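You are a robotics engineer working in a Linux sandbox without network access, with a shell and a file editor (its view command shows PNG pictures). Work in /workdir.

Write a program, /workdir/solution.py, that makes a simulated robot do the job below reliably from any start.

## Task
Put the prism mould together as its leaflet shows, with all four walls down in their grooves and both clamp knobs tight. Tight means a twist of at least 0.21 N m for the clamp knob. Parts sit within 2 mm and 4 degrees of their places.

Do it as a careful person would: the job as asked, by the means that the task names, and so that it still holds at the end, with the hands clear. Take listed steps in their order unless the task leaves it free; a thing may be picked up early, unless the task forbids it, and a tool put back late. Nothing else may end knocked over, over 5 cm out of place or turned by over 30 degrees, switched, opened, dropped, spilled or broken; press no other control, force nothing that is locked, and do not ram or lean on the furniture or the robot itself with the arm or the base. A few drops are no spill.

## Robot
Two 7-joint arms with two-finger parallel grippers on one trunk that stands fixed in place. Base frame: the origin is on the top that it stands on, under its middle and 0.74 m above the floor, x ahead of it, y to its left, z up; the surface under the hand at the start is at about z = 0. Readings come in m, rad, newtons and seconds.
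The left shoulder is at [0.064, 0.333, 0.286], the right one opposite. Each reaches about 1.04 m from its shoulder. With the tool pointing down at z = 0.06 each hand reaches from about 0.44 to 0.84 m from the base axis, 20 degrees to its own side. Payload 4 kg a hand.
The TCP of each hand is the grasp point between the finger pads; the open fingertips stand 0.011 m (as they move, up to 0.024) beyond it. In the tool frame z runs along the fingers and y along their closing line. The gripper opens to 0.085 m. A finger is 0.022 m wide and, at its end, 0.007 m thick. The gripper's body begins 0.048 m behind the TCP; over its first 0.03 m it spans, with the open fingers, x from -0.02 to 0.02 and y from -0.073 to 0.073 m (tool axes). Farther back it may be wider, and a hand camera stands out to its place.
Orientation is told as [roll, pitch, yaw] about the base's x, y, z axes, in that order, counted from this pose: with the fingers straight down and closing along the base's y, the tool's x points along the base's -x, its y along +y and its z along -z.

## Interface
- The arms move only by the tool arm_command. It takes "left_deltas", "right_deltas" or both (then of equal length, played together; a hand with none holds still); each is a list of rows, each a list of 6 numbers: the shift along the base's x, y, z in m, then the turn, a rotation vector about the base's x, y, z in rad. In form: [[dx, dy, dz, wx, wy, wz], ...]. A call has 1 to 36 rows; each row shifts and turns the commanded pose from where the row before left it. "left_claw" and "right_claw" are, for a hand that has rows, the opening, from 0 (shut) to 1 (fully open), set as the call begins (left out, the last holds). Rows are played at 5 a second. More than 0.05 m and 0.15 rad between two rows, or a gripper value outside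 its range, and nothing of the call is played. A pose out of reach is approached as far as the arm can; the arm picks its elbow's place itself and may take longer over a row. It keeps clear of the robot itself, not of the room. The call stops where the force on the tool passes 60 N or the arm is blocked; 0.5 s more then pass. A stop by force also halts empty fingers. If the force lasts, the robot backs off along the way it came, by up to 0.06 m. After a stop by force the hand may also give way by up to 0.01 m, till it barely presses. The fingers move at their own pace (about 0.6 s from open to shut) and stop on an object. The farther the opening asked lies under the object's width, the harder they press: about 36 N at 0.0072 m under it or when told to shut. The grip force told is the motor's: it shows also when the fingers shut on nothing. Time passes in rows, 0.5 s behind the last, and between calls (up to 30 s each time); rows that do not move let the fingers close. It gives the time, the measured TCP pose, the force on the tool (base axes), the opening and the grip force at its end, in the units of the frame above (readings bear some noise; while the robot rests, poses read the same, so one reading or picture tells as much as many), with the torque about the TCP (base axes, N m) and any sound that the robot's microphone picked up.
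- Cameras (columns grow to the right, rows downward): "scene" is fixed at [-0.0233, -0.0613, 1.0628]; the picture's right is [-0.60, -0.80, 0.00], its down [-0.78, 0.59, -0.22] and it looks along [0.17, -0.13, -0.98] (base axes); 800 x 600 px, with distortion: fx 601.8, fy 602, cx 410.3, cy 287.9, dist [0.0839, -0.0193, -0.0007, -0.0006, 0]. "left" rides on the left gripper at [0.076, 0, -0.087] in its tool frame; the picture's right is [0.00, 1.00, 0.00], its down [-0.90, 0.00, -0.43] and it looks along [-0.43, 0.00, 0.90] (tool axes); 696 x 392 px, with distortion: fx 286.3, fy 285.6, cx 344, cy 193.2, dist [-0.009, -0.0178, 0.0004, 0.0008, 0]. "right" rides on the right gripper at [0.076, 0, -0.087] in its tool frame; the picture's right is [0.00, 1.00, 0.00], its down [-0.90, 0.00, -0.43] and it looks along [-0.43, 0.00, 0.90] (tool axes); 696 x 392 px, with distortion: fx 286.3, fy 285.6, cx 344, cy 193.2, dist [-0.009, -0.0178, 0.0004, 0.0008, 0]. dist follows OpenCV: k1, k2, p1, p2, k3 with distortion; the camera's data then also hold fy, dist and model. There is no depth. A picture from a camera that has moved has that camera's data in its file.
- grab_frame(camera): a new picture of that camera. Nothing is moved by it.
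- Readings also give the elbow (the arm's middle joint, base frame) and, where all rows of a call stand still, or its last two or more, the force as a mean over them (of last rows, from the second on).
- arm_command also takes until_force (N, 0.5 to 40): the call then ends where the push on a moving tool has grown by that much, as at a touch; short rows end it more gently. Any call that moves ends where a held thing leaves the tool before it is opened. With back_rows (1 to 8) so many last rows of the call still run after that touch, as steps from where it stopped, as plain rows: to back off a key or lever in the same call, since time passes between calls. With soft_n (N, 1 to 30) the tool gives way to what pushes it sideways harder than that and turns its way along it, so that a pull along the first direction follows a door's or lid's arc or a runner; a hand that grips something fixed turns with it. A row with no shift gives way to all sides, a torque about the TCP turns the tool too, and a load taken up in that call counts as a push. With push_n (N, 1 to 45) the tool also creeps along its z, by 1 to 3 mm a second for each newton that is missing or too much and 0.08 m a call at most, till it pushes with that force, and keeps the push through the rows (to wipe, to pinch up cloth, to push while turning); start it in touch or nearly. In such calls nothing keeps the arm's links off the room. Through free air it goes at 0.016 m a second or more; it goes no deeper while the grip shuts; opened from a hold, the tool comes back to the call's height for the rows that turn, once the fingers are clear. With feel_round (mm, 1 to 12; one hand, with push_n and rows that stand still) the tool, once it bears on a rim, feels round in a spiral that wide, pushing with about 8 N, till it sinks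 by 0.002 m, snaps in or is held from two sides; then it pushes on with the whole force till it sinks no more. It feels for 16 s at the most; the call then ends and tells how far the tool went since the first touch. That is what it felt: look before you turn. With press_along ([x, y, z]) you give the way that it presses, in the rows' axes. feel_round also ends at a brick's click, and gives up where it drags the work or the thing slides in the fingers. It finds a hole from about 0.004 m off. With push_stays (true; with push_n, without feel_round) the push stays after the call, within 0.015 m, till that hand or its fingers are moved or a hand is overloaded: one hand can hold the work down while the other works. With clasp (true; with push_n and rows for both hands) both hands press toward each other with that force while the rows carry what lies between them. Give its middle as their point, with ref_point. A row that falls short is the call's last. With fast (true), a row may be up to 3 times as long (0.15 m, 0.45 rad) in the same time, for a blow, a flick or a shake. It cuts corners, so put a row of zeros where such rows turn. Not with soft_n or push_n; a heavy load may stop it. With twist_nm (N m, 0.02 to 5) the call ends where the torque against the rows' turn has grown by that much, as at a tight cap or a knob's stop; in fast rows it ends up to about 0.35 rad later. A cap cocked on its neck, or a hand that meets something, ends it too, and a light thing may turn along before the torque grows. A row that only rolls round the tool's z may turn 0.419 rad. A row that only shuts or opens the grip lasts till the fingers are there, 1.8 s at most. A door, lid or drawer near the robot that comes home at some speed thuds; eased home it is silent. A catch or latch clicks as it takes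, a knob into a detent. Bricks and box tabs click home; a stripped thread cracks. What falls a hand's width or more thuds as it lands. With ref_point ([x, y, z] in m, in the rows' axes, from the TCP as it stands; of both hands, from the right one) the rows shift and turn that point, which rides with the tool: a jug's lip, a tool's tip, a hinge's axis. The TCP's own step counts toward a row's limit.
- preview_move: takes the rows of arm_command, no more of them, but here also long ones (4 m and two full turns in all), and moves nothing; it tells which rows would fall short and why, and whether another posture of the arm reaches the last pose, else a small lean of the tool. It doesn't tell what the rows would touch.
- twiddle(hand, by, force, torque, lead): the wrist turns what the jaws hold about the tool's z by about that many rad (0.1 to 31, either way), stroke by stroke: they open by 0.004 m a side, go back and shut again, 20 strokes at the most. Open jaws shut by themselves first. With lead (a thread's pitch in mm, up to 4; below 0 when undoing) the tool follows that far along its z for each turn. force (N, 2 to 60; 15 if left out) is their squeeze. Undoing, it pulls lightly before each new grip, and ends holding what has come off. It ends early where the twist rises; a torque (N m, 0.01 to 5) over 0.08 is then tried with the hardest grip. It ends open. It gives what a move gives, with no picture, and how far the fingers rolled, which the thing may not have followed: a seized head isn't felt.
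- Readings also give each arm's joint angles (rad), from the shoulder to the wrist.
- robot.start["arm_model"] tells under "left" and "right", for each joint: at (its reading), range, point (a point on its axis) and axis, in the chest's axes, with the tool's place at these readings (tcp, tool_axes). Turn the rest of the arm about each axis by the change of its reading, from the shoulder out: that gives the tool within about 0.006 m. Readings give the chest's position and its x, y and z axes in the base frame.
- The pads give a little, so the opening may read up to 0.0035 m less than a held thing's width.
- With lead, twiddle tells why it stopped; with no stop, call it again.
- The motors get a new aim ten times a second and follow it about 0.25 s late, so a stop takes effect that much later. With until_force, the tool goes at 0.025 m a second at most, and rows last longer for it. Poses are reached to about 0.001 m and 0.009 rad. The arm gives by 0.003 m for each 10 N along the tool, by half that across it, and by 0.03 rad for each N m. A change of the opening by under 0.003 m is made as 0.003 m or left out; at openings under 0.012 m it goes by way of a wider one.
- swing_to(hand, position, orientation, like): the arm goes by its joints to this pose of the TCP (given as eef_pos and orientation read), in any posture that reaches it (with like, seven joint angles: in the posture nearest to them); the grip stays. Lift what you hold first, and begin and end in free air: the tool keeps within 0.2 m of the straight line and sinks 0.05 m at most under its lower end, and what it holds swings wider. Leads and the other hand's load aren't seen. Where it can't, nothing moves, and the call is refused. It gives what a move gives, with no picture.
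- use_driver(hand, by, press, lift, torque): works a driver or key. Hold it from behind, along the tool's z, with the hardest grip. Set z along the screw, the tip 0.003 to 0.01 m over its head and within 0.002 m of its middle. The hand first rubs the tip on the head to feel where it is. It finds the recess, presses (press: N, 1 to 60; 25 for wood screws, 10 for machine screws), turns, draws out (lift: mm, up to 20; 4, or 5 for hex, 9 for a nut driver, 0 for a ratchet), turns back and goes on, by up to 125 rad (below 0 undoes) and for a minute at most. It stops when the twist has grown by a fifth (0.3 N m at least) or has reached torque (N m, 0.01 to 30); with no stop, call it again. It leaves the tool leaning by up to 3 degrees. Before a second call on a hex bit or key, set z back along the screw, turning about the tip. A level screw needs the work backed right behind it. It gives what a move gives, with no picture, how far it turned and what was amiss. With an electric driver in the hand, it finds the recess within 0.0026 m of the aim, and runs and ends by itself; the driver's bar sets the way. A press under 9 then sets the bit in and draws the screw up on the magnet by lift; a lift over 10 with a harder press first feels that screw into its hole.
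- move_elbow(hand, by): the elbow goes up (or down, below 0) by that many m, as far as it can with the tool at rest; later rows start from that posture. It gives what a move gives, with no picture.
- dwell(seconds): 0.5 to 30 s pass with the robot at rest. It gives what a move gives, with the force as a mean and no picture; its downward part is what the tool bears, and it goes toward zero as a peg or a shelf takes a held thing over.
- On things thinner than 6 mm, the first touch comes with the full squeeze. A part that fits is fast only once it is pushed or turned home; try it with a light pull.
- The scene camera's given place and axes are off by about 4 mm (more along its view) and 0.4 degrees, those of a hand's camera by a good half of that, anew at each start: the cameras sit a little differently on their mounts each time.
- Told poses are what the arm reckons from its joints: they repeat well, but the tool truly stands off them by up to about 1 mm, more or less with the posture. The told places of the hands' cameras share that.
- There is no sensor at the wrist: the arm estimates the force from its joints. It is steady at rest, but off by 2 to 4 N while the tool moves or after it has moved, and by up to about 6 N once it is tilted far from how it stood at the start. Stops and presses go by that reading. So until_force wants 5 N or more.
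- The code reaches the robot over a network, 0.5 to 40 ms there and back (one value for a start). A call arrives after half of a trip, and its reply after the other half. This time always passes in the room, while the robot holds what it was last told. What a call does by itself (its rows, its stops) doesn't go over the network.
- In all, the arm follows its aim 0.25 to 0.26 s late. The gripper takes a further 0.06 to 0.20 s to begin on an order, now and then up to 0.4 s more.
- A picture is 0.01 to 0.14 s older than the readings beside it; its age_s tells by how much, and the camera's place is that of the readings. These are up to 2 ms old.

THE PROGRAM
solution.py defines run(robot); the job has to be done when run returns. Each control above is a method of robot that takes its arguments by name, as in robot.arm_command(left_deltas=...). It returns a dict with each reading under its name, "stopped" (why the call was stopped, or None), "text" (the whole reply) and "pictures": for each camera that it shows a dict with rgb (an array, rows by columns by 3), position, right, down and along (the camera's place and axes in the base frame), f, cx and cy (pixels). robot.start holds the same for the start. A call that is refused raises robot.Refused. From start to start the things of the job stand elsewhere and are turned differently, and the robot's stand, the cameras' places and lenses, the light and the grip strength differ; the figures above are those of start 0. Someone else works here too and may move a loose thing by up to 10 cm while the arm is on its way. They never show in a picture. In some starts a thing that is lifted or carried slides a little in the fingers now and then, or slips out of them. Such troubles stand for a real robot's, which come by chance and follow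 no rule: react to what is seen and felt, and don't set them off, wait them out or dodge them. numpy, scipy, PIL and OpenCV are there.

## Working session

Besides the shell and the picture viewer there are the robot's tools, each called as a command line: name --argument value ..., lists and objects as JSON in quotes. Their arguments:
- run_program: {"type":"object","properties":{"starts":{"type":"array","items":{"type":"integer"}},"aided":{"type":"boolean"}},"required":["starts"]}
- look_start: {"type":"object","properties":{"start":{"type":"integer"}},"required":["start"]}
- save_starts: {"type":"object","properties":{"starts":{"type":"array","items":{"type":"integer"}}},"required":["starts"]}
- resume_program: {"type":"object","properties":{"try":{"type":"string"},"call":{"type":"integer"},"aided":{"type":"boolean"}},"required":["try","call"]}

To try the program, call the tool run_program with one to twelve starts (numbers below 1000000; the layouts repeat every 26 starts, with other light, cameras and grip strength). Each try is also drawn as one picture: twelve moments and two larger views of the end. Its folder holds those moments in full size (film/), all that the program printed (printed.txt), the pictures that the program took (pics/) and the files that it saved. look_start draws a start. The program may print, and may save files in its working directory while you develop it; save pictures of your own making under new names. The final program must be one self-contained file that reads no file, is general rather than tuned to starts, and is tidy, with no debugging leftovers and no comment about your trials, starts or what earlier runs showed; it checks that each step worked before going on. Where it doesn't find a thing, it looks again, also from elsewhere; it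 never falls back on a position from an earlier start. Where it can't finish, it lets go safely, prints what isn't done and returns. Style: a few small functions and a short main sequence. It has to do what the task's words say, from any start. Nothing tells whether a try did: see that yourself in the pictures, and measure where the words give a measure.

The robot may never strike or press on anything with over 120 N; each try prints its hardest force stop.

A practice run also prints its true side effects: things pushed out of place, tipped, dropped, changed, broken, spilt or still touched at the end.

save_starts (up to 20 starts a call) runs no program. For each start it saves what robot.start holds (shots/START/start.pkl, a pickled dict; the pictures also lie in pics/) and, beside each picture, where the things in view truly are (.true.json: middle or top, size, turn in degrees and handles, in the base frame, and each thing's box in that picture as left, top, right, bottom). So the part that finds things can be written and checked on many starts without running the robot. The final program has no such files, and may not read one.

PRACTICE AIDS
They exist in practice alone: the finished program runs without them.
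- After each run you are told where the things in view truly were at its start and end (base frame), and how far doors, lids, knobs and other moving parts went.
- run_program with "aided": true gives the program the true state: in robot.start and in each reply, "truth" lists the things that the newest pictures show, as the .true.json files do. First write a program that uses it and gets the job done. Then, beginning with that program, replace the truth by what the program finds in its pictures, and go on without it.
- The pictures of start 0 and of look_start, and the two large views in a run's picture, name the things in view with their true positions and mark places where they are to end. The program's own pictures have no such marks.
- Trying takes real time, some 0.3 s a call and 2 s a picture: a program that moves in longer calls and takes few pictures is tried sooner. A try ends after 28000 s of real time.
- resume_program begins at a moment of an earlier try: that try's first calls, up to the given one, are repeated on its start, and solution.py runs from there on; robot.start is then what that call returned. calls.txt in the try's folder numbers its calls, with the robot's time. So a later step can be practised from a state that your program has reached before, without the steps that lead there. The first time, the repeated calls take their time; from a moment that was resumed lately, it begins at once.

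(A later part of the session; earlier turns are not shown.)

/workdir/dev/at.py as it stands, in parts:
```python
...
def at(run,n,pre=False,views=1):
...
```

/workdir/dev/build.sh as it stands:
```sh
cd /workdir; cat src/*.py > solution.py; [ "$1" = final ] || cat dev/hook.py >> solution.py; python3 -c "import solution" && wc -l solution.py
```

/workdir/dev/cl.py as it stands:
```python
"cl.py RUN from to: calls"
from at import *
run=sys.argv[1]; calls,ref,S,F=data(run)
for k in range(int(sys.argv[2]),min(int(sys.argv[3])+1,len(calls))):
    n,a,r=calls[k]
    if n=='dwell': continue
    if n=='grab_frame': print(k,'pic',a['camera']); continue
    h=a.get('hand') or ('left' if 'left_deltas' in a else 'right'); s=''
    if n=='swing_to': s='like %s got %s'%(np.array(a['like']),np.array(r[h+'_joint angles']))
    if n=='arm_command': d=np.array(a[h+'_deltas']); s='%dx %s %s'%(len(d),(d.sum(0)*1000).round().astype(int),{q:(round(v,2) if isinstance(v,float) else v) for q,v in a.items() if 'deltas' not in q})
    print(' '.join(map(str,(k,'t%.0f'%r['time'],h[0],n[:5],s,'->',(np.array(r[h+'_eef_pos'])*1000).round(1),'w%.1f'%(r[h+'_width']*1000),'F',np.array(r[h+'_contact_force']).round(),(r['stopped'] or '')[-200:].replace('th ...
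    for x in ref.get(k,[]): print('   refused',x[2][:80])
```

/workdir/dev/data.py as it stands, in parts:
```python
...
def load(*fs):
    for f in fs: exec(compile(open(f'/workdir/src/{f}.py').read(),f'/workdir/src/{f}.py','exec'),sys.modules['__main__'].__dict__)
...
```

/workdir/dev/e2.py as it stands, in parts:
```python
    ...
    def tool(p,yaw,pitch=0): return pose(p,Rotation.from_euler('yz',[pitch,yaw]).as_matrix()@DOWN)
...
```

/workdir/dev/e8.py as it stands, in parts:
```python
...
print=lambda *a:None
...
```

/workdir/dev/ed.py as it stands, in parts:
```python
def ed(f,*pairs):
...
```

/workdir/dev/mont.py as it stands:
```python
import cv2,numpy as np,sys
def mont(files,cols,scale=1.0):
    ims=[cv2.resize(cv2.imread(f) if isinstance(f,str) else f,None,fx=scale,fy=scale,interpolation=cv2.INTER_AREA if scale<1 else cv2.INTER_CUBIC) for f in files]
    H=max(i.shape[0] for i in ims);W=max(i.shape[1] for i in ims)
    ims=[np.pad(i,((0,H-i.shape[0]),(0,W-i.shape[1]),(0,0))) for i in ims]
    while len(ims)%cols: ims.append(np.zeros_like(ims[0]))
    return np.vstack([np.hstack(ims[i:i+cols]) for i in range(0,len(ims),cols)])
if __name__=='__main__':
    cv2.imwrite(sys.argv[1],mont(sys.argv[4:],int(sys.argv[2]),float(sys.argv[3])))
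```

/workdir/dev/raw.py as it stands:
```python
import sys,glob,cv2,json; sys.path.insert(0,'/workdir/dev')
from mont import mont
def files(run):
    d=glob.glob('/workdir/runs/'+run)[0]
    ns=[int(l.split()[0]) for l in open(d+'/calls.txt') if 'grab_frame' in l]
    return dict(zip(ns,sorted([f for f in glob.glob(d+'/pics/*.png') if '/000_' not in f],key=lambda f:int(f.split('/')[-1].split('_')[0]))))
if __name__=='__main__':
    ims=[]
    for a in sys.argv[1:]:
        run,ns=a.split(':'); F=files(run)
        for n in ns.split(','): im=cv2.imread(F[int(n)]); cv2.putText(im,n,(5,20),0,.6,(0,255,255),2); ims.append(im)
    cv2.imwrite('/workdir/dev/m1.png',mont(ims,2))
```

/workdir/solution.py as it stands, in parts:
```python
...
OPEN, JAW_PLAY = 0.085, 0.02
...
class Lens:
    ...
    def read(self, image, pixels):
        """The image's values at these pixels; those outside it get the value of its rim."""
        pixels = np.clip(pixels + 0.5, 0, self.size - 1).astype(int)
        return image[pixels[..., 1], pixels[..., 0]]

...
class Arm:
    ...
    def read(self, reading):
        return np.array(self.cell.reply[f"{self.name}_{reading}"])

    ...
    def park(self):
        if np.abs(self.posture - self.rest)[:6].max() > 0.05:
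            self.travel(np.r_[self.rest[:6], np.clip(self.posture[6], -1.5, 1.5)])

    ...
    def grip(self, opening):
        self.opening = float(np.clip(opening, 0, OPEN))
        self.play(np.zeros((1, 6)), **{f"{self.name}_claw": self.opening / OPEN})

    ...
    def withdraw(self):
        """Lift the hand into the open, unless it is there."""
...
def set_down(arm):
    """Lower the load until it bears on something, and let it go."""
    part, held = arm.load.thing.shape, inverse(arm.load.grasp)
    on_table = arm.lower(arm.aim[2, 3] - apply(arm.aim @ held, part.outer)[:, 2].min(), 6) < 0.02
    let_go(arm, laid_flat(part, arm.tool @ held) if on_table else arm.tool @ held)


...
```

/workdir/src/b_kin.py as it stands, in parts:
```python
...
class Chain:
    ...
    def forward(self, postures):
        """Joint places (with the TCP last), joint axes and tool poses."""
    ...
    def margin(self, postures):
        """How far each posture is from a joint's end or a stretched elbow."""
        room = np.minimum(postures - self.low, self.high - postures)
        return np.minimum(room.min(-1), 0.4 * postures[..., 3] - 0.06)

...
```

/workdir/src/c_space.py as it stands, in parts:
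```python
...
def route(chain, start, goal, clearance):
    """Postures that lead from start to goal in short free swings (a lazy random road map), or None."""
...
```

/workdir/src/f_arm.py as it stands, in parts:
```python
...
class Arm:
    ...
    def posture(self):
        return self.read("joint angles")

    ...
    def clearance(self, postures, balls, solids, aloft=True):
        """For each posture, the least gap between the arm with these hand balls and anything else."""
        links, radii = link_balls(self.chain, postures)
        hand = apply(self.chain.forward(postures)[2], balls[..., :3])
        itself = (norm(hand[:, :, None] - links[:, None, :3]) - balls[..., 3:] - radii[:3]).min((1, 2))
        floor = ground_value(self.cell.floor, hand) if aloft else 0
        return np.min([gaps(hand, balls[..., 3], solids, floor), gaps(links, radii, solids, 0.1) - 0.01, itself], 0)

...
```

```bash
cd /workdir/dev; ./lg 037_start288 40 200 xxx | head -80; cat at.py
```

```text
 40 65 detect ['leaflet', 'base'] 10 cpu 6.3
 40 65 found base 0.61 [309.62 -122.6 5.15] [-0. -0. 1.]
 40 65 found leaflet 0.52 [564.68 -163.71 133.41] [-0. 0.88 0.47]
 45 84 detect ['leaflet', 'base'] 11 cpu 3.8
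 45 84 found leaflet 0.64 [574.09 -161.66 133.41] [0. 0.88 0.47]
 56 112 calibrated left [-0.33 -1.06 2.55 -1.98 0.38 0.54] base at [305. -120.4 5.1] yaw -89.9 tilt 0.0
 69 142 calibrated right [2.72 -3.67 -3.2 -0.41 0.9 -0.25] base at [304.5 -119.8 5.1] yaw -90.0 tilt 0.0
 69 142 detect ['leaflet', 'base'] 16 cpu 29.9
 69 142 found peg block 0.82 [311.93 -518.45 6. ] [0. -0. 1.]
 69 142 found mortar prism 0.79 [650.62 420.6 20. ] [-0. -0. 1.]
 69 142 found wall 0.79 [423.8 186.49 20. ] [-0. 0. 1.]
 69 142 found clamp knob 0.78 [402.14 -558.88 12.85] [-0. 0.99 0.16]
 69 142 found clamp knob 0.78 [453.45 -312.46 12.85] [-0. 0.99 0.16]
 69 142 found wall 0.78 [352.31 41.36 20. ] [0. -0. 1.]
 69 142 found mortar prism 0.77 [650.58 357.83 20. ] [0. 0. 1.]
 69 142 found wall 0.76 [461.3 64.25 20. ] [-0. -0. 1.]
 69 142 found mortar prism 0.75 [650.62 296.07 20. ] [0. 0. 1.]
 69 142 found wall 0.74 [293.93 230.59 20. ] [-0. 0. 1.]
 69 142 found end plate 0.67 [261.14 -352.42 20. ] [-0. -0. 1.]
 69 142 found end plate 0.62 [175.66 -571.9 20. ] [0. 0. 1.]
 69 142 take right end plate [175.66 -571.9 20. ] grasp 0 tilt 12 [-1.13 0.57 -0. 2.21 -0.08 0.58 -0.14]
 75 181 confirm 0.72 end plate at [176.2 -572.3 20. ] yaw 103.0 tilt 0.0
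 79 188 confirm 0.72 end plate at [175.9 -572.3 20. ] yaw 102.9 tilt 0.0
 82 196 width 0.0109 36.8
 85 198 inspect [-0.62 -0.66 0.17 0.38 0.12 -3.35] 0.0109 end plate at [175.7 -571.4 107.1] yaw 103.1 tilt 0.1
 89 206 inspect [-0.13 -0.09 0.04 0.22 -0.04 0.77] 0.0109 end plate at [304.3 -20.3 129.6] yaw -0.0 tilt 0.2
 91 212 touch [0.25 0.21 1.37 5.72 2.08 -0.3 ] [1.2 -0.9 -0.2]
 91 212 !! Trying again: the right hand met something on its way.
 92 215 arm_command ["right joints allow a turn about the tool's z of: [6.109, -2.094]", 'stopped in row 5 (right hand): the held thing left the tool; the commanded pose is now the measured one']
 93 221 touch [-0.1 0.7 34.49 -1.96 1. -0.41] [0.8 -0.7 3.4]
 93 221 let go [304.28 -13.97 22.61] [0. 0. 0. -0. -0. -0.]
 95 226 take right end plate [304.27 -19.5 42.6 ] grasp 1 tilt 12 [0.75 0.63 -0. 1.89 -0.2 0.79 -0.6 ]
100 238 confirm 0.32 end plate at [301.3 -71.8 39.7] yaw -179.5 tilt 5.7
100 238 !! Trying again: the end plate lies otherwise than was thought.
100 238 take left end plate [301.35 -71.8 39.71] grasp 2 tilt 10 [0.92 0.66 0. 1.82 -0.28 0.7 -0.7 ]
107 257 confirm 0.39 end plate at [293. -74.2 37. ] yaw -179.6 tilt 3.1
111 264 confirm 0.40 end plate at [287.7 -73.8 34.8] yaw -179.7 tilt 7.9
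111 264 !! Trying again: the end plate lies otherwise than was thought.
112 268 take right end plate [287.67 -73.84 34.78] grasp 5 tilt 20 [1.2 0.5 -0. 2.4 1.33 0.32 0.64]
119 286 confirm 0.38 end plate at [298.1 -73.4 35.3] yaw -177.9 tilt 6.0
124 294 !! Trying again: the end plate is not where it was.
125 299 detect ['end plate'] 1 cpu 4.6
125 299 found end plate 0.77 [302.4 -74.23 29.65] [-0. 1. 0.]
135 325 detect ['end plate'] 3 cpu 9.5
135 325 found end plate 0.80 [302.52 -74.22 29.57] [-0. 1. 0.]
135 325 take left end plate [302.52 -74.22 29.57] grasp 192 tilt 0 [1.05 0.67 0. 1.84 -0.01 0.63 2.09]
141 348 confirm 0.72 end plate at [302.6 -74.2 29.6] yaw 0.6 tilt 89.7
145 356 confirm 0.72 end plate at [302.7 -74.1 29.6] yaw 0.5 tilt 89.5
148 364 width 0.0059 35.8
151 366 inspect [-0.16 -0.14 0.01 -0.11 -0.8 0.61] 0.0059 end plate at [302.9 -74. 128.2] yaw 0.6 tilt 89.4
159 394 inspect [0.11 -0.07 -0.05 -0.88 0.16 1.42] 0.0059 end plate at [406.2 -99.1 198.7] yaw 100.9 tilt 2.0
164 403 !! Trying again: no free way for the left arm.
164 403 !! Trying again: no free way for the left arm.
164 403 !! Trying again: no free way for the left arm.
164 403 !! Trying again: no free way for the left arm.
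164 403 !! Trying again: no free way for the left arm.
164 403 !! Trying again: no free way for the left arm.
164 403 !! Trying again: no free way for the left arm.
164 403 !! Trying again: no free way for the left arm.
170 447 inspect [0.43 0.27 0.88 -0.84 -1.08 -1.55] 0.0109 end plate at [405.6 -98.9 196.9] yaw 100.9 tilt 2.0
173 461 inspect [-0.08 0.05 0.02 -0.44 -0.4 -0.74] 0.0109 end plate at [304.5 -20. 130.3] yaw -0.2 tilt 0.1
177 467 inspect [0.01 0.08 -0.01 -0.63 -1.03 -1.86] 0.0109 end plate at [304.4 -20.2 55.4] yaw -0.1 tilt 0.2
177 467 base 0.41 base at [304.3 -119.9 5.1] yaw -90.0 tilt 0.0
179 472 touch [-0.15 -0.01 11.82 -1.04 0.58 -0.87] [0.8 -1.1 2.8]
181 474 touch [-0.14 -5.51 -0. -1.04 -0.42 -1.87] [2.1 -1.2 2.3]
181 474 inserted [-0.15 -0.01 -0.18 -1.04 -0.42 -1.87] [2.1 -1.2 2.3]
181 474 let go [304.32 -14.88 10. ] [-0.15 -0.01 -0.18 -1.04 -0.42 -1.87]
185 482 take left end plate [261.14 -352.42 20. ] grasp 0 tilt 12 [1.18 1.25 0. 0.55 -0.21 1.39 -1.36]
193 499 confirm 0.63 end plate at [261. -353. 20.] yaw -167.4 tilt 0.0
197 506 confirm 0.71 end plate at [261.5 -353. 20. ] yaw -167.4 tilt 0.0
200 513 width 0.0109 37.0
"at(run,n): the Cell (current src) as it was after call n and its computing (pre=True: before the computing)"
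from data import *
import __main__ as M, functools, re
from raw import files
from mont import mont
load(*[f.split('/')[-1][:-3] for f in sorted(glob.glob('/workdir/src/*.py'))])
np.set_printoptions(precision=2,suppress=True,linewidth=170)
def _all(f):
    f=open(f,'rb'); o=[]
    while True:
        try: o.append(pickle.load(f))
        except Exception: return o
@functools.lru_cache(8)
def data(run):
    d=glob.glob('/workdir/runs/'+run)[0]; R=_all(d+'/rec.pkl'); st=R[0]
    for c,p in st['pictures'].items(): p['rgb']=cv2.imread(f'{d}/pics/000_{c}.png' if glob.glob(d+'/pics/000*') else f'/workdir/start0/pics/000_{c}.png')[...,::-1].copy()
    calls=[('start',{},st)]; ref={}
    for x in R[1:]:
        if isinstance(x[2],str): ref.setdefault(len(calls)-1,[]).append(x)
        else: calls.append(x)
    S={}; m=None
    for s in _all(d+'/state.pkl'):
        m=s['maps']=m if s['maps'] is None else s['maps']; S.setdefault(s['n'],s)
    return calls,ref,S,files(run) if glob.glob(d+'/pics/000*') else {0:0}
class C0: pass
def _thing(t):
    th=M.Thing(next(s for s in M.SHAPES if s.name==t[0]),None); th.__dict__.update(t[1]); return th
def at(run,n,pre=False,views=1):
    calls,ref,S,F=data(run); s=S[n-1 if pre else n]; r=C0(); r.start=calls[0][2]
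    sn=M.Cell.snap; M.Cell.snap=lambda *a:None; c=M.Cell(r); M.Cell.snap=sn
    c.things=[_thing(t) for t in s['things']]; c.last_seen=s['last_seen']
    for a,x in zip(c.arms,s['arms']):
        a.aim,a.opening,a.lens.mount_error,a.lens.table_colours=x['aim'],x['opening'],x['mount'],list(x['tc'])
        if x['load']: a.load=M.Load.__new__(M.Load); a.load.__dict__.update(x['load'][1],thing=_thing(x['load'][0]))
    last=lambda k:next(x[2] for x in calls[k::-1] if x[0]!='grab_frame')
    ns=[k for k in s['views']+([n] if pre and n in F else []) if k] or [max(k for k in F if k<=n)]
    for k in ns[-views:] if views else []:
        c.reply=last(k); h=calls[k][1]['camera']; p=dict(calls[k][2]['pictures'][h],rgb=cv2.imread(F[k])[...,::-1].copy()); c.arm=c.arms[M.HANDS.index(h)]
        c.snap(c.arm,dict(pictures={h:p})).n=k; c.truth=calls[k][2].get('truth')
    c.reply=last(n); c.seen,c.bare,c.floor=np.float64(s['maps'])
    return c
def err(c,th,T=None):
    m=M.apply(th.pose if T is None else T,th.shape.middle[None])[0]; k={'end plate':'plate','wall':'wall','clamp knob':'clamp'}[th.shape.name]
    return min([(m-t['centre'])*1000 for t in c.truth if k in t['name']]+[np.full(3,999)],key=M.norm)
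def draw(c,v=None,k=1,items=None,gain=140):
    v=v or c.views[-1]; im=np.clip((np.maximum(v.light[...,::-1],0)**(1/2.2))*gain,0,255).astype(np.uint8); im[~v.free]=im[~v.free]*.85+[35,0,0]
    im=cv2.resize(im,None,fx=k,fy=k,interpolation=cv2.INTER_CUBIC)
    for sh,T,col in items or [(t.shape,t.pose,(0,0,255)) for t in c.things]+[(a.load.thing.shape,a.load.thing.pose,(0,255,0)) for a in c.arms if a.load]:
        L=M.inverse(v.pose)@T; P,_,ok=sh.outline(M.inverse(L)[:3,3]); u=((v.lens.pixels(M.apply(L,P[ok]))+.5)*k).astype(int); u=u[(u>=0).all(1)&(u<im.shape[1::-1]).all(1)]
        im[u[:,1],u[:,0]]=col
    cv2.putText(im,str(v.n),(5,20),0,.6,(0,255,255),2); return im
if __name__=='__main__':
    ims=[]; k=1
    for a in sys.argv[1:]:
        if ':' not in a: k=float(a); continue
        run,ns=a.split(':'); ims+=[draw(at(run,int(n)),k=k) for n in ns.split(',')]
    cv2.imwrite('/workdir/dev/m1.png',mont(ims,max(1,int(2.05/k))))
```

```bash
cd /workdir/dev; export OMP_NUM_THREADS=1; python3 cl.py 037_start288 152 172 | cut -c1-220; cat > t52.py <<'E'
from at import *
import time
c=at('037_start288',164)
l,r=c.arms
print(l.posture,r.posture,l.tool[:3,3],r.tool[:3,3],l.tool[:3,2],r.tool[:3,2], l.load, r.load)
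solids=c.solids()+r.solids(r.posture)
goal=np.r_[l.rest[:6], np.clip(l.posture[6], -1.5, 1.5)]
cl=lambda p:l.clearance(p,l.balls,solids)
print(cl(np.array([l.posture,goal])))
print(cl(np.linspace(l.posture,goal,30))*1000)
for i in range(6):
    t=time.time(); w=M.route(l.chain,l.posture,goal,cl); print(None if w is None else len(w),time.time()-t)
E
python3 t52.py
```

```text
152 t374 l swing like [1.23 0.54 -0.02 1.78 0.39 1.19 1.03] got [1.21 0.54 -0.05 1.78 0.4 1.2 1.02] -> [271.6 34.9 157.4] w5.9 F [0. 0. -6.] 
153 t375 l swing like [1.26 0.7 0.02 1.72 0.7 1.41 0.68] got [1.26 0.7 0.01 1.72 0.7 1.41 0.68] -> [353.2 74. 181.9] w5.9 F [0. -0. -6.] 
154 t381 l swing like [1.52 1.1 0. 1.6 1.44 1.6 -1.13] got [1.54 1.1 0.03 1.59 1.42 1.58 -1.13] -> [388.4 -123.2 182.5] w5.9 F [2. -2. -4.] 
155 t382 r arm_c 1x [0 0 0 0 0 0] {'right_claw': 0.36} -> [162.4 -695.2 390.2] w30.8 F [0. 1. 0.] 
156 t388 r swing like [-0.33 0.17 0.09 1.54 -0.11 1.35 -0.14] got [-0.34 0.16 0.09 1.54 -0.12 1.35 -0.14] -> [445.8 -464.1 350.5] w30.8 F [2. -1. 2.] 
157 t393 r swing like [0.47 0.28 0.01 1.53 -0.22 1.3 -1.79] got [0.44 0.28 -0.03 1.54 -0.21 1.29 -1.8 ] -> [417.5 -79.3 311.1] w30.8 F [1. -1. 2.] 
159 pic left
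160 t395 r arm_c 1x [0 0 -1 0 6 2] {'until_force': 10} -> [417.8 -79.5 309.8] w30.8 F [1. -0. 2.] 
161 t399 r arm_c 5x [0 0 -87 0 0 0] {'until_force': 10} -> [417. -79.8 222.7] w30.8 F [2. -1. 2.] 
162 t400 r arm_c 1x [0 0 0 0 0 0] {'right_claw': 0.01} -> [417.5 -79.5 223.9] w10.9 F [1. 0. 2.] 
163 t401 l arm_c 1x [0 0 0 0 0 0] {'left_claw': 0.31} -> [389.2 -123.1 183.6] w26.0 F [2. -2. 4.] 
164 t403 l arm_c 4x [-69 -13 2 0 0 0] {} -> [319.9 -135.3 185.3] w26.0 F [3. -3. 4.] 
165 t437 l swing like [1.57 0.81 0.3 2.06 0.24 1.25 -0.45] got [1.56 0.8 0.28 2.06 0.25 1.25 -0.47] -> [192.7 208.5 122.3] w26.0 F [2. 1. -1.] 
166 t439 l swing like [0.77 0.46 0.09 1.95 0.16 1.28 -0.79] got [0.76 0.46 0.08 1.95 0.16 1.28 -0.79] -> [275.7 218.6 170.7] w26.0 F [-1. 0. -1.] 
167 t442 l swing like [-0.03 0.11 -0.12 1.85 0.09 1.32 -1.12] got [0. 0.1 -0.09 1.85 0.09 1.32 -1.12] -> [356.4 327.3 281.5] w26.0 F [-1. -1. 1.] 
168 t446 l swing like [-1.3 0.05 0. 1.55 0. 1.4 -1.1 ] got [-1.08 0.04 0.23 1.56 -0.01 1.4 -1.09] -> [162.1 694.5 390.1] w26.0 F [1. 1. 2.] 
170 pic right
171 t460 r swing like [0.85 0.34 -0.16 2.04 0.36 0.68 1.88] got [0.83 0.34 -0.19 2.04 0.38 0.69 1.85] -> [321.6 -33.8 155.8] w10.9 F [1. -1. 1.] 
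[ 1.64  1.11 -0.03  1.54  1.33  1.69 -1.1 ] [ 0.46  0.37  0.    1.72 -0.25  1.05 -1.71] [ 0.32 -0.14  0.19] [ 0.42 -0.08  0.22] [ 0.98  0.18 -0.03] [-0.08  0.2  -0.98] None <__main__.Load object at 0x7fb513e8be00>
[0.01 0.04]
[ 14.84  -4.   -12.72 -27.54 -28.   -32.95 -51.87 -62.79 -72.68 -50.55  -1.67  42.19  42.18  42.18  42.17  42.16  42.16  42.15  42.15  42.14  42.14  42.14   3.29  10.5
  21.32  33.    42.12  42.12  42.12  42.12]
None 9.977354049682617
None 9.353257894515991
4 3.929114580154419
None 7.871453762054443
None 7.410485506057739
None 7.22809910774231
```

```bash
cd /workdir/dev; export OMP_NUM_THREADS=1; cat ed.py; cat > e.py <<'E'
from ed import ed
ed('c_space','''    return postures[(chain.forward(postures)[2][:, 2, 2] < max(spread - 1, -0.5)) & (chain.margin(postures) > 0.05)]
''','''    highest = max(spread - 1, -0.5, *chain.forward([start, goal])[2][:, 2, 2] + 0.1)
    return postures[(chain.forward(postures)[2][:, 2, 2] < highest) & (chain.margin(postures) > 0.05)]
''')
E
python3 e.py; python3 t52.py | tail -6
```

```text
def ed(f,*pairs):
    f='/workdir/'+(f if '/' in f else 'src/%s.py'%f); s=open(f).read()
    for a,b in zip(pairs[::2],pairs[1::2]):
        if isinstance(a,tuple):
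            i=s.index(a[0]); j=s.index(a[1],i+1) if a[1] else len(s); s=s[:i]+b+s[j:]
        else:
            assert a in s,(f,a); s=s.replace(a,b)
    open(f,'w').write(s)
5 1.2789268493652344
4 2.7730491161346436
5 2.881291389465332
None 9.54267954826355
None 10.367123365402222
None 10.09571099281311
```

```bash
cd /workdir/dev; export OMP_NUM_THREADS=1; python3 cl.py 037_start288 89 95 | cut -c1-200; python3 cl.py 037_start291 300 308 | cut -c1-200;  ./lg 037_start291 295 350 xxx; ./lg 037_start287 245 262;  python3 cl.py 037_start287 250 258 | cut -c1-220; ./lg 037_start294 92 112
```

```text
89 pic right
90 t208 r arm_c 1x [0 0 0 0 0 1] {'until_force': 10} -> [298.2 -34.3 154.7] w10.9 F [1. -1. -4.] 
91 t212 r arm_c 4x [0 0 -75 0 0 0] {'until_force': 10} -> [298.5 -33.9 81.5] w11.2 F [1. -1. -0.] stopped in row 4 (right hand): TOUCH
92 t215 r arm_c 5x [0 0 87 0 0 0] {'until_force': 20} -> [298.2 -34. 151.2] w0.0 F [2. -1. 1.] stopped in row 5 (right hand): the held thing left the tool
93 t221 r arm_c 36x [0 0 -118 0 0 0] {'until_force': 6} -> [298.1 -33.3 67.7] w0.0 F [1. -1. 3.] stopped in row 27 (right hand): TOUCH
94 t222 r arm_c 1x [0 0 0 0 0 0] {'right_claw': 0.36} -> [298.2 -33.3 68.1] w30.8 F [2. 1. 3.] 
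95 t226 r arm_c 5x [0 0 87 0 0 0] {'until_force': 20} -> [297.8 -34.2 154.7] w30.8 F [2. -1. 1.] 
300 pic left
301 t616 l arm_c 1x [0 0 0 0 0 -14] {} -> [440.7 79.7 67.8] w50.8 F [0. 1. 0.] 
302 t617 l arm_c 1x [0 0 0 0 0 0] {'left_claw': 0.25} -> [440.3 79.4 67.7] w29.7 F [0. 1. -0.] 
303 t619 l arm_c 5x [0 0 87 0 0 0] {'until_force': 20} -> [440. 79.4 118. ] w20.8 F [0. 2. 0.] stopped in row 3 (left hand): the held thing left the tool
304 t620 l arm_c 1x [0 0 0 0 0 0] {'left_claw': 0.5} -> [440. 79.3 118. ] w42.9 F [0. 1. 0.] 
305 t622 r swing like [-1.3 0.05 0. 1.55 0. 1.4 -0.65] got [-1.2 0.05 0.1 1.55 -0.01 1.4 -0.65] -> [163. -694.6 390.4] w30.7 F [3. 3. -1.] 
306 t623 l swing like [0.67 0.37 0. 1.68 0.12 1.02 -0.01] got [0.67 0.38 -0. 1.68 0.13 1.02 -0.01] -> [433.9 72.6 223.2] w42.9 F [0. 0. -0.] 
308 pic left
296 606 confirm 0.71 clamp knob at [440.1 79.4 31. ] yaw 142.1 tilt 0.0
300 613 confirm 0.60 clamp knob at [440. 79.4 31. ] yaw 141.3 tilt 0.0
303 619 arm_command ["left joints allow a turn about the tool's z of: [4.014, -4.189]", 'stopped in row 3 (left hand): the held thing left the tool; the commanded pose is now the measured one']
303 619 !! Trying again: the left arm was stopped: stopped in row 3 (left hand): the held thing left the tool; the commanded pose is now the measured one.
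304 620 detect ['clamp knob'] 0 cpu 0.0
308 624 detect ['clamp knob'] 1 cpu 3.2
308 624 found clamp knob 0.75 [451.18 93.69 12.85] [0. 0.99 0.16]
317 642 detect ['clamp knob'] 3 cpu 7.1
317 642 found clamp knob 0.79 [450.9 93.93 12.85] [0. 0.99 0.16]
317 642 take left clamp knob [450.9 93.93 12.85] grasp 11 tilt 37 [0.13 0.96 0. 1.53 -0.6 1.12 2.54]
323 661 confirm 0.74 clamp knob at [451. 93.8 12.8] yaw 140.1 tilt 81.0
327 668 confirm 0.59 clamp knob at [451. 93.9 12.8] yaw 140.0 tilt 81.0
330 675 width 0.0297 21.0
333 677 inspect [-0.1 0.27 -0.17 -0.71 0.22 0.69] 0.0297 clamp knob at [450.5 93.2 99.6] yaw -130.0 tilt 81.1
337 686 inspect [-0.16 -0.04 3.4 3.91 74.95 -4.06] 0.0297 clamp knob at [502.9 184.1 116.4] yaw -132.7 tilt 4.5
340 693 touch [0.3 0.03 10.9 -1.17 1.5 0.03] [0.6 -0.4 3.3]
340 693 let go [500.25 179.99 0. ] [0.05 0.04 -1.1 -1.17 1.5 -0. ]
341 694 take left clamp knob [500.25 179.99 31. ] grasp 0 tilt 0 [0.33 0.67 0. 1.77 -0. 0.71 1.21]
347 708 confirm 0.71 clamp knob at [499.1 178.7 31. ] yaw 92.6 tilt 0.0
252 518 confirm 0.74 wall at [176.2 380.1 20. ] yaw 101.0 tilt 0.0
254 522 arm_command ["right hand out of reach, approached as far as the arm can: row 5 (row 5: the arm would meet the robot's body; short by 0.009 m and 0.0 rad)", "right joints allow a turn about the
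254 522 !! Trying again: the right arm was stopped: it fell short.
256 528 take left wall [176.22 380.09 20. ] grasp 241 tilt 38 [-1.27 0.75 0. 2.48 -0.55 0.59 0.07]
250 t517 r swing like [1.3 0.81 0.02 1.33 -0.36 0.64 -2.41] got [1.3 0.81 0.03 1.33 -0.36 0.64 -2.4 ] -> [192.7 346.1 126. ] w29.6 F [0. -1. 0.] 
252 pic right
253 t519 r arm_c 1x [0 -1 0 0 0 -8] {'until_force': 10} -> [192. 345. 125.8] w29.6 F [0. -1. -0.] 
254 t522 r arm_c 5x [-15 26 -75 0 0 0] {'until_force': 10} -> [179.2 368.4 59.3] w29.6 F [-1. -1. 0.] 
255 t524 r arm_c 1x [0 0 12 0 0 0] {'until_force': 20} -> [179.6 368.4 70.9] w29.6 F [-0. 0. -0.] 
256 t528 r arm_c 5x [61 -35 70 0 0 0] {'until_force': 20} -> [240.4 333. 141.6] w29.6 F [-2. -0. 0.] 
257 t532 r swing like [0.84 0.51 0.02 1.15 -0.13 0.89 -2.23] got [0.86 0.51 0.06 1.16 -0.16 0.89 -2.21] -> [504.5 201.8 366.4] w29.6 F [-0. 0. 1.] 
258 t536 r swing like [-0.23 0.28 0.01 1.35 -0.07 1.14 -1.86] got [-0.2 0.28 0.05 1.35 -0.08 1.14 -1.85] -> [591.4 -438.4 381.5] w29.6 F [-1. 1. 0.] 
 96 215 confirm 0.64 end plate at [128.6 -191.5 20. ] yaw 176.6 tilt 0.0
100 221 !! Trying again: the end plate is not where it was.
101 226 detect ['end plate'] 1 cpu 2.9
110 251 detect ['end plate'] 3 cpu 7.8
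110 251 take left end plate [186.27 -161.12 20. ] grasp 1 tilt 12 [1.45 0.74 0. 1.75 0.35 0.63 1.52]
```

```bash
cd /workdir/dev; export OMP_NUM_THREADS=1; cat > e.py <<'E'
from ed import ed
ed('i_work',('def recover(cell):','def occupant'),'''def note_loss(arm):
    """Forget a load that is no longer between the fingers."""
    if arm.load and arm.read("width") < arm.load.width - 0.004:
        arm.load, arm.cell.last_seen, arm.cell.views = None, arm.tool[:3, 3] * [1, 1, 0], []
        arm.grip(OPEN / 2)


def get_clear(arm):
    """Lift a hand into the open; a load that holds it back is set down."""
    try:
        note_loss(arm)
        arm.withdraw()
    except Setback:
        note_loss(arm)
        if arm.load:
            set_down(arm)
        arm.withdraw()


def recover(cell):
    """After a setback: note where it came and lift the hands; park them if the last one came at the same place."""
    stuck = all(arm.mishaps and np.array_equal(arm.mishaps[-1], arm.aim) for arm in cell.arms)
    for arm in cell.arms:
        arm.mishaps.append(arm.aim)
        with contextlib.suppress(Setback):
            get_clear(arm)
            if stuck:
                arm.park()


''')
ed('c_space','many of them with the arm drawn in and all with the hand hanging.','many with the arm drawn in, none with the hand pointing much higher.')
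E
python3 e.py; sh build.sh; cat res.py; awk 'length>135' ../solution.py | wc -l
```

```text
1783 solution.py
"python3 res.py RUN n 'body using cell' -> solution.py for resume_program at call n"
import sys; A=sys.argv[1:]; sys.argv=sys.argv[:1]
from at import *
import base64,zlib,os
calls,ref,S,F=data(A[0]); st=dict(calls[0][2]); st['pictures']={c:dict(p,rgb=np.zeros_like(p['rgb'])) for c,p in st['pictures'].items()}; st.pop('truth',0)
blob=base64.b64encode(zlib.compress(pickle.dumps((st,S[int(A[1])]))))
os.system('sh /workdir/dev/build.sh')
open('/workdir/solution.py','a').write('''
import base64,zlib
def _run(robot):
    st,s=_pk.loads(zlib.decompress(base64.b64decode(%r))); now=robot.start; robot.start=st
    sn=Cell.snap; Cell.snap=lambda *a:None; cell=c=Cell(robot); Cell.snap=sn
    def th(t):
        x=Thing(next(s for s in SHAPES if s.name==t[0]),None); x.__dict__.update(t[1]); return x
    c.things=[th(t) for t in s['things']]; c.last_seen=s['last_seen']; c.seen,c.bare,c.floor=np.float64(s['maps'])
    for a,x in zip(c.arms,s['arms']):
        a.aim,a.opening,a.lens.mount_error,a.lens.table_colours=x['aim'],x['opening'],x['mount'],list(x['tc'])
        if x['load']: a.load=Load.__new__(Load); a.load.__dict__.update(x['load'][1],thing=th(x['load'][0]))
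    c.reply=robot.dwell(seconds=.5)
    exec(%r,dict(globals(),cell=cell))
'''%(blob,A[2]))
25
```

```bash
cd /workdir/dev; export OMP_NUM_THREADS=1; cat > t53.py <<'E'
from at import *
import time
c=at('037_start288',164)
l,r=c.arms
for a,other in (r,l.solids(l.posture)),(l,r.solids(r.rest)):
    solids=c.solids()+other
    goal=np.r_[a.rest[:6], np.clip(a.posture[6], -1.5, 1.5)]
    cl=lambda p:a.clearance(p,a.balls,solids)
    print(a.name,cl(np.array([a.posture,goal]))*1000)
    for i in range(5):
        t=time.time(); w=M.route(a.chain,a.posture,goal,cl); print(None if w is None else len(w),round(time.time()-t,1))
E
python3 t53.py
```

```text
right [42.13 42.11]
2 0.0
2 0.0
2 0.0
2 0.0
2 0.0
left [14.84 42.12]
4 1.6
4 0.8
5 0.5
5 4.0
5 5.8
```

run_program --starts '[296,297,298,300,301,302,303,305,306,307,308,309]'

```text
start 296: the program ran to its end; ended at 1316 s after 484 calls; force stops 0; side effects: none; picture: runs/038_start296/film.png
truly, at the start (base frame, m): grooved end plate middle [0.315, -0.225, 0.02], turned 86.0 degrees; grooved end plate middle [0.401, -0.333, 0.02], turned -82.0 degrees; mould wall middle [0.122, 0.129, 0.02], turned 70.0 degrees; mould wall middle [0.325, 0.336, 0.02], turned -96.0 degrees; mould wall middle [0.268, 0.179, 0.02], turned 34.0 degrees; mould wall middle [0.452, 0.279, 0.02], turned 48.0 degrees; clamp knob middle [0.226, -0.462, 0.019], turned -87.0 degrees; clamp knob middle [0.458, -0.167, 0.012], turned 7.0 degrees; prism mould leaflet middle [0.638, 0.028, 0.133], turned -89.0 degrees; knob peg block middle [0.293, -0.437, 0.013], turned -69.0 degrees; prism mould base middle [0.305, -0.02, 0.014], turned -90.0 degrees
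truly, at the end (base frame, m): grooved end plate middle [0.305, -0.12, 0.03], turned -90.0 degrees; grooved end plate middle [0.305, 0.08, 0.03], turned 90.0 degrees; mould wall middle [0.231, -0.02, 0.03], turned 90.0 degrees; mould wall middle [0.281, -0.02, 0.03], turned 90.0 degrees; mould wall middle [0.331, -0.019, 0.03], turned -90.0 degrees; mould wall middle [0.381, -0.02, 0.03], turned -90.0 degrees; clamp knob middle [0.305, -0.125, 0.047], turned -167.0 degrees; clamp knob middle [0.305, 0.085, 0.047], turned 54.0 degrees
The mould is assembled and both knobs are tight. t=1315 setbacks=2

start 297: the program ran to its end; ended at 1163 s after 401 calls; force stops 0; side effects: none; picture: runs/038_start297/film.png
truly, at the start (base frame, m): grooved end plate middle [0.261, 0.21, 0.02], turned 48.0 degrees; grooved end plate middle [0.159, -0.149, 0.02], turned 179.0 degrees; mould wall middle [0.635, 0.218, 0.02], turned 178.0 degrees; mould wall middle [0.754, 0.072, 0.02], turned 158.0 degrees; mould wall middle [0.71, -0.032, 0.02], turned -167.0 degrees; mould wall middle [0.718, -0.159, 0.02], turned -2.0 degrees; clamp knob middle [0.411, 0.175, 0.012], turned 72.0 degrees; clamp knob middle [0.0, -0.086, 0.012], turned -122.0 degrees; prism mould base middle [0.48, -0.005, 0.014], turned 180.0 degrees; prism mould leaflet middle [0.573, -0.324, 0.133], turned 174.0 degrees; knob peg block middle [0.09, -0.005, 0.013], turned 180.0 degrees
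truly, at the end (base frame, m): grooved end plate middle [0.58, -0.005, 0.03], turned 0.0 degrees; grooved end plate middle [0.38, -0.005, 0.03], turned -180.0 degrees; mould wall middle [0.48, -0.08, 0.03], turned 180.0 degrees; mould wall middle [0.48, 0.019, 0.03], turned -180.0 degrees; mould wall middle [0.48, -0.03, 0.03], turned 180.0 degrees; mould wall middle [0.48, 0.069, 0.03], turned 0.0 degrees; clamp knob middle [0.375, -0.005, 0.047], turned -38.0 degrees; clamp knob middle [0.585, -0.005, 0.047], turned -172.0 degrees
The mould is assembled and both knobs are tight. t=1163 setbacks=0

start 298: the program ran to its end; ended at 1178 s after 409 calls; force stops 0; side effects: none; picture: runs/038_start298/film.png
truly, at the start (base frame, m): grooved end plate middle [0.371, -0.213, 0.02], turned 2.0 degrees; grooved end plate middle [0.209, -0.475, 0.02], turned -76.0 degrees; mould wall middle [0.021, 0.222, 0.02], turned 10.0 degrees; mould wall middle [0.154, 0.417, 0.02], turned -177.0 degrees; mould wall middle [0.395, 0.074, 0.02], turned 83.0 degrees; mould wall middle [0.35, 0.315, 0.02], turned 56.0 degrees; clamp knob middle [0.104, -0.154, 0.012], turned 105.0 degrees; clamp knob middle [0.211, -0.25, 0.012], turned -161.0 degrees; prism mould leaflet middle [0.526, -0.014, 0.133], turned -90.0 degrees; prism mould base middle [0.255, 0.03, 0.014], turned -90.0 degrees; knob peg block middle [0.255, -0.36, 0.013], turned -90.0 degrees; mortar prism middle [0.6, 0.446, 0.02], turned -85.0 degrees
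truly, at the end (base frame, m): grooved end plate middle [0.255, 0.13, 0.03], turned 90.0 degrees; grooved end plate middle [0.255, -0.07, 0.03], turned -90.0 degrees; mould wall middle [0.28, 0.031, 0.03], turned -90.0 degrees; mould wall middle [0.18, 0.03, 0.03], turned 90.0 degrees; mould wall middle [0.33, 0.031, 0.03], turned 90.0 degrees; mould wall middle [0.23, 0.03, 0.03], turned -90.0 degrees; clamp knob middle [0.255, -0.075, 0.047], turned 89.0 degrees; clamp knob middle [0.255, 0.135, 0.047], turned 6.0 degrees
The mould is assembled and both knobs are tight. t=1177 setbacks=0

start 300: the program ran to its end; ended at 1140 s after 384 calls; force stops 0; side effects: none; picture: runs/038_start300/film.png
truly, at the start (base frame, m): grooved end plate middle [0.279, -0.211, 0.02], turned 82.0 degrees; grooved end plate middle [0.29, -0.322, 0.02], turned -103.0 degrees; mould wall middle [0.426, 0.219, 0.02], turned 92.0 degrees; mould wall middle [0.129, -0.007, 0.02], turned 86.0 degrees; mould wall middle [0.359, 0.258, 0.02], turned 115.0 degrees; mould wall middle [0.234, 0.2, 0.02], turned 42.0 degrees; clamp knob middle [0.192, -0.421, 0.012], turned 163.0 degrees; clamp knob middle [0.138, -0.127, 0.012], turned 124.0 degrees; prism mould leaflet middle [0.591, -0.11, 0.133], turned -93.0 degrees; prism mould base middle [0.305, -0.02, 0.014], turned -90.0 degrees; knob peg block middle [0.305, -0.41, 0.013], turned -90.0 degrees
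truly, at the end (base frame, m): grooved end plate middle [0.305, 0.08, 0.03], turned 90.0 degrees; grooved end plate middle [0.306, -0.12, 0.03], turned -90.0 degrees; mould wall middle [0.281, -0.02, 0.03], turned 90.0 degrees; mould wall middle [0.231, -0.02, 0.03], turned 90.0 degrees; mould wall middle [0.331, -0.021, 0.03], turned 90.0 degrees; mould wall middle [0.381, -0.02, 0.03], turned 90.0 degrees; clamp knob middle [0.305, 0.085, 0.047], turned -169.0 degrees; clamp knob middle [0.305, -0.125, 0.047], turned 90.0 degrees
The mould is assembled and both knobs are tight. t=1139 setbacks=0

start 301: the program ran to its end; ended at 1241 s after 451 calls; force stops 0; side effects: none; picture: runs/038_start301/film.png
truly, at the start (base frame, m): grooved end plate middle [0.128, -0.083, 0.02], turned 157.0 degrees; grooved end plate middle [0.456, -0.508, 0.02], turned -36.0 degrees; mould wall middle [0.326, 0.186, 0.02], turned -68.0 degrees; mould wall middle [0.213, 0.11, 0.02], turned -121.0 degrees; mould wall middle [0.528, 0.24, 0.02], turned 91.0 degrees; mould wall middle [0.389, 0.135, 0.02], turned -92.0 degrees; clamp knob middle [0.153, -0.329, 0.012], turned -175.0 degrees; prism mould leaflet middle [0.6, -0.179, 0.133], turned -96.0 degrees; prism mould base middle [0.305, -0.12, 0.014], turned -90.0 degrees; mortar prism middle [0.65, 0.296, 0.02], turned -85.0 degrees; mortar prism middle [0.65, 0.358, 0.02], turned -92.0 degrees; mortar prism middle [0.65, 0.42, 0.02], turned -87.0 degrees
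truly, at the end (base frame, m): grooved end plate middle [0.305, -0.22, 0.03], turned -90.0 degrees; grooved end plate middle [0.305, -0.02, 0.03], turned 90.0 degrees; mould wall middle [0.28, -0.119, 0.03], turned -90.0 degrees; mould wall middle [0.33, -0.119, 0.03], turned -90.0 degrees; mould wall middle [0.38, -0.121, 0.03], turned 90.0 degrees; mould wall middle [0.231, -0.119, 0.03], turned -90.0 degrees; clamp knob middle [0.305, -0.015, 0.047], turned 137.0 degrees; clamp knob middle [0.305, -0.225, 0.047], turned -171.0 degrees; knob peg block middle [0.172, -0.466, 0.013], turned -93.0 degrees
The mould is assembled and both knobs are tight. t=1240 setbacks=2

start 302: the program ran to its end; ended at 1197 s after 408 calls; force stops 0; side effects: none; picture: runs/038_start302/film.png
truly, at the start (base frame, m): grooved end plate middle [0.229, 0.008, 0.02], turned -149.0 degrees; grooved end plate middle [0.177, -0.064, 0.02], turned -129.0 degrees; mould wall middle [0.443, 0.339, 0.02], turned -30.0 degrees; mould wall middle [0.213, 0.409, 0.02], turned 61.0 degrees; mould wall middle [0.443, 0.472, 0.02], turned -76.0 degrees; mould wall middle [0.609, 0.308, 0.02], turned -73.0 degrees; clamp knob middle [0.044, -0.145, 0.012], turned 77.0 degrees; clamp knob middle [0.113, 0.135, 0.012], turned 166.0 degrees; prism mould leaflet middle [0.576, -0.041, 0.133], turned -141.0 degrees; prism mould base middle [0.343, 0.194, 0.014], turned -135.0 degrees; knob peg block middle [0.136, -0.173, 0.013], turned -138.0 degrees
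truly, at the end (base frame, m): grooved end plate middle [0.413, 0.265, 0.03], turned 44.0 degrees; grooved end plate middle [0.272, 0.124, 0.03], turned -135.0 degrees; mould wall middle [0.396, 0.141, 0.03], turned -135.0 degrees; mould wall middle [0.29, 0.248, 0.03], turned 45.0 degrees; mould wall middle [0.325, 0.212, 0.03], turned 45.0 degrees; mould wall middle [0.36, 0.176, 0.03], turned -135.0 degrees; clamp knob middle [0.269, 0.12, 0.047], turned 4.0 degrees; clamp knob middle [0.417, 0.269, 0.047], turned -175.0 degrees
The mould is assembled and both knobs are tight. t=1196 setbacks=0

start 303: the program ran to its end; ended at 1251 s after 433 calls; force stops 0; side effects: none; picture: runs/038_start303/film.png
truly, at the start (base frame, m): grooved end plate middle [0.339, 0.02, 0.02], turned -21.0 degrees; grooved end plate middle [0.545, 0.16, 0.02], turned 95.0 degrees; mould wall middle [0.708, 0.259, 0.02], turned -71.0 degrees; mould wall middle [0.843, 0.107, 0.02], turned 124.0 degrees; mould wall middle [0.635, -0.155, 0.02], turned 18.0 degrees; mould wall middle [0.793, -0.104, 0.02], turned 53.0 degrees; clamp knob middle [0.172, 0.119, 0.012], turned 172.0 degrees; clamp knob middle [0.099, -0.024, 0.012], turned -162.0 degrees; prism mould base middle [0.58, -0.005, 0.014], turned 180.0 degrees; prism mould leaflet middle [0.643, -0.329, 0.133], turned 177.0 degrees; knob peg block middle [0.232, 0.049, 0.013], turned 179.0 degrees
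truly, at the end (base frame, m): grooved end plate middle [0.48, -0.005, 0.03], turned -180.0 degrees; grooved end plate middle [0.68, -0.005, 0.03], turned 0.0 degrees; mould wall middle [0.581, -0.03, 0.03], turned -180.0 degrees; mould wall middle [0.581, 0.07, 0.03], turned 0.0 degrees; mould wall middle [0.581, -0.08, 0.03], turned 0.0 degrees; mould wall middle [0.58, 0.02, 0.03], turned 180.0 degrees; clamp knob middle [0.475, -0.005, 0.047], turned 48.0 degrees; clamp knob middle [0.685, -0.005, 0.047], turned 54.0 degrees
The mould is assembled and both knobs are tight. t=1251 setbacks=1

start 305: the program ran to its end; ended at 1095 s after 366 calls; force stops 0; side effects: none; picture: runs/038_start305/film.png
truly, at the start (base frame, m): grooved end plate middle [0.361, -0.229, 0.02], turned 89.0 degrees; grooved end plate middle [0.267, -0.324, 0.02], turned -87.0 degrees; mould wall middle [0.332, 0.292, 0.02], turned -88.0 degrees; mould wall middle [0.43, 0.032, 0.02], turned -88.0 degrees; mould wall middle [0.122, 0.191, 0.02], turned -22.0 degrees; mould wall middle [0.45, 0.24, 0.02], turned -85.0 degrees; clamp knob middle [0.421, -0.331, 0.012], turned -119.0 degrees; clamp knob middle [0.124, -0.269, 0.012], turned -93.0 degrees; prism mould leaflet middle [0.629, -0.022, 0.133], turned -97.0 degrees; prism mould base middle [0.305, -0.02, 0.014], turned -90.0 degrees; knob peg block middle [0.305, -0.41, 0.013], turned -90.0 degrees; mortar prism middle [0.65, 0.396, 0.02], turned -85.0 degrees
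truly, at the end (base frame, m): grooved end plate middle [0.305, 0.08, 0.03], turned 90.0 degrees; grooved end plate middle [0.305, -0.12, 0.03], turned -89.0 degrees; mould wall middle [0.33, -0.02, 0.03], turned -90.0 degrees; mould wall middle [0.23, -0.02, 0.03], turned -90.0 degrees; mould wall middle [0.38, -0.02, 0.03], turned -90.0 degrees; mould wall middle [0.28, -0.02, 0.03], turned 90.0 degrees; clamp knob middle [0.305, -0.125, 0.047], turned 96.0 degrees; clamp knob middle [0.305, 0.085, 0.047], turned 142.0 degrees
The mould is assembled and both knobs are tight. t=1095 setbacks=0

start 306: the program ran to its end; ended at 1268 s after 430 calls; force stops 0; side effects: none; picture: runs/038_start306/film.png
truly, at the start (base frame, m): grooved end plate middle [0.383, -0.464, 0.02], turned 80.0 degrees; grooved end plate middle [0.222, -0.699, 0.02], turned -89.0 degrees; mould wall middle [0.214, 0.063, 0.02], turned -140.0 degrees; mould wall middle [0.464, -0.074, 0.02], turned -89.0 degrees; mould wall middle [0.418, 0.022, 0.02], turned -97.0 degrees; mould wall middle [0.096, -0.116, 0.02], turned 38.0 degrees; clamp knob middle [0.2, -0.513, 0.012], turned -125.0 degrees; clamp knob middle [0.443, -0.312, 0.012], turned 45.0 degrees; prism mould base middle [0.305, -0.22, 0.014], turned -90.0 degrees; prism mould leaflet middle [0.599, -0.332, 0.133], turned -87.0 degrees; knob peg block middle [0.305, -0.61, 0.013], turned -90.0 degrees; mortar prism middle [0.65, 0.196, 0.02], turned -85.0 degrees
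truly, at the end (base frame, m): grooved end plate middle [0.305, -0.12, 0.03], turned 90.0 degrees; grooved end plate middle [0.305, -0.32, 0.03], turned -90.0 degrees; mould wall middle [0.281, -0.22, 0.03], turned -90.0 degrees; mould wall middle [0.381, -0.221, 0.03], turned -90.0 degrees; mould wall middle [0.331, -0.22, 0.03], turned -90.0 degrees; mould wall middle [0.231, -0.221, 0.03], turned 90.0 degrees; clamp knob middle [0.305, -0.325, 0.047], turned 180.0 degrees; clamp knob middle [0.305, -0.115, 0.047], turned 94.0 degrees; knob peg block middle [0.305, -0.61, 0.013], turned -90.0 degrees
The mould is assembled and both knobs are tight. t=1267 setbacks=1

start 307: the program ran to its end; ended at 1238 s after 422 calls; force stops 0; side effects: none; picture: runs/038_start307/film.png
truly, at the start (base frame, m): grooved end plate middle [0.212, -0.444, 0.02], turned 66.0 degrees; grooved end plate middle [0.488, -0.499, 0.02], turned -96.0 degrees; mould wall middle [0.165, -0.164, 0.02], turned -78.0 degrees; mould wall middle [0.277, 0.136, 0.02], turned -61.0 degrees; mould wall middle [0.222, -0.01, 0.02], turned -163.0 degrees; mould wall middle [0.405, 0.055, 0.02], turned -134.0 degrees; clamp knob middle [0.454, -0.321, 0.012], turned -9.0 degrees; prism mould leaflet middle [0.629, -0.132, 0.133], turned -96.0 degrees; knob peg block middle [0.305, -0.61, 0.013], turned -90.0 degrees; mortar prism middle [0.65, 0.196, 0.02], turned -85.0 degrees; mortar prism middle [0.65, 0.258, 0.02], turned -92.0 degrees; prism mould base middle [0.305, -0.22, 0.014], turned -90.0 degrees
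truly, at the end (base frame, m): grooved end plate middle [0.305, -0.32, 0.03], turned -90.0 degrees; grooved end plate middle [0.305, -0.12, 0.03], turned 90.0 degrees; mould wall middle [0.23, -0.22, 0.03], turned -90.0 degrees; mould wall middle [0.33, -0.22, 0.03], turned -90.0 degrees; mould wall middle [0.38, -0.22, 0.03], turned -90.0 degrees; mould wall middle [0.28, -0.22, 0.03], turned -90.0 degrees; clamp knob middle [0.305, -0.325, 0.047], turned -136.0 degrees; clamp knob middle [0.305, -0.115, 0.047], turned 91.0 degrees; knob peg block middle [0.305, -0.61, 0.013], turned -90.0 degrees
The mould is assembled and both knobs are tight. t=1237 setbacks=0

start 308: the program ran to its end; ended at 1222 s after 414 calls; force stops 0; side effects: none; picture: runs/038_start308/film.png
truly, at the start (base frame, m): grooved end plate middle [0.047, -0.209, 0.02], turned -103.0 degrees; grooved end plate middle [0.224, 0.066, 0.02], turned 169.0 degrees; mould wall middle [0.71, -0.121, 0.02], turned -12.0 degrees; mould wall middle [0.861, -0.126, 0.02], turned 100.0 degrees; mould wall middle [0.72, 0.192, 0.02], turned 116.0 degrees; mould wall middle [0.741, 0.046, 0.02], turned 155.0 degrees; clamp knob middle [0.296, -0.08, 0.012], turned -87.0 degrees; clamp knob middle [0.209, -0.103, 0.012], turned -108.0 degrees; prism mould leaflet middle [0.58, -0.31, 0.133], turned 170.0 degrees; prism mould base middle [0.48, -0.005, 0.014], turned 180.0 degrees
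truly, at the end (base frame, m): grooved end plate middle [0.38, -0.006, 0.03], turned -180.0 degrees; grooved end plate middle [0.58, -0.006, 0.03], turned 0.0 degrees; mould wall middle [0.48, 0.019, 0.03], turned 0.0 degrees; mould wall middle [0.48, 0.07, 0.03], turned 180.0 degrees; mould wall middle [0.479, -0.08, 0.03], turned 0.0 degrees; mould wall middle [0.479, -0.03, 0.03], turned 0.0 degrees; clamp knob middle [0.585, -0.005, 0.047], turned 54.0 degrees; clamp knob middle [0.375, -0.005, 0.047], turned -39.0 degrees
The mould is assembled and both knobs are tight. t=1221 setbacks=0

start 309: the program ran to its end; ended at 1266 s after 457 calls; force stops 0; side effects: none; picture: runs/038_start309/film.png
truly, at the start (base frame, m): grooved end plate middle [0.356, -0.414, 0.02], turned 81.0 degrees; grooved end plate middle [0.388, -0.498, 0.02], turned 80.0 degrees; mould wall middle [0.063, -0.1, 0.02], turned -176.0 degrees; mould wall middle [0.174, 0.031, 0.02], turned -139.0 degrees; mould wall middle [0.3, 0.062, 0.02], turned -86.0 degrees; mould wall middle [0.371, 0.016, 0.02], turned -90.0 degrees; clamp knob middle [0.168, -0.654, 0.012], turned 178.0 degrees; clamp knob middle [0.305, -0.681, 0.012], turned -31.0 degrees; knob peg block middle [0.305, -0.61, 0.013], turned -90.0 degrees; prism mould leaflet middle [0.605, -0.18, 0.133], turned -91.0 degrees; prism mould base middle [0.305, -0.22, 0.014], turned -90.0 degrees; mortar prism middle [0.65, 0.196, 0.02], turned -85.0 degrees; mortar prism middle [0.65, 0.258, 0.02], turned -92.0 degrees
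truly, at the end (base frame, m): grooved end plate middle [0.305, -0.32, 0.03], turned -90.0 degrees; grooved end plate middle [0.305, -0.12, 0.03], turned 90.0 degrees; mould wall middle [0.23, -0.22, 0.03], turned -90.0 degrees; mould wall middle [0.28, -0.22, 0.03], turned -90.0 degrees; mould wall middle [0.33, -0.22, 0.03], turned -90.0 degrees; mould wall middle [0.38, -0.221, 0.03], turned -90.0 degrees; clamp knob middle [0.305, -0.325, 0.047], turned -129.0 degrees; clamp knob middle [0.305, -0.115, 0.047], turned 100.0 degrees; knob peg block middle [0.305, -0.61, 0.013], turned -90.0 degrees
The mould is assembled and both knobs are tight. t=1265 setbacks=2
```

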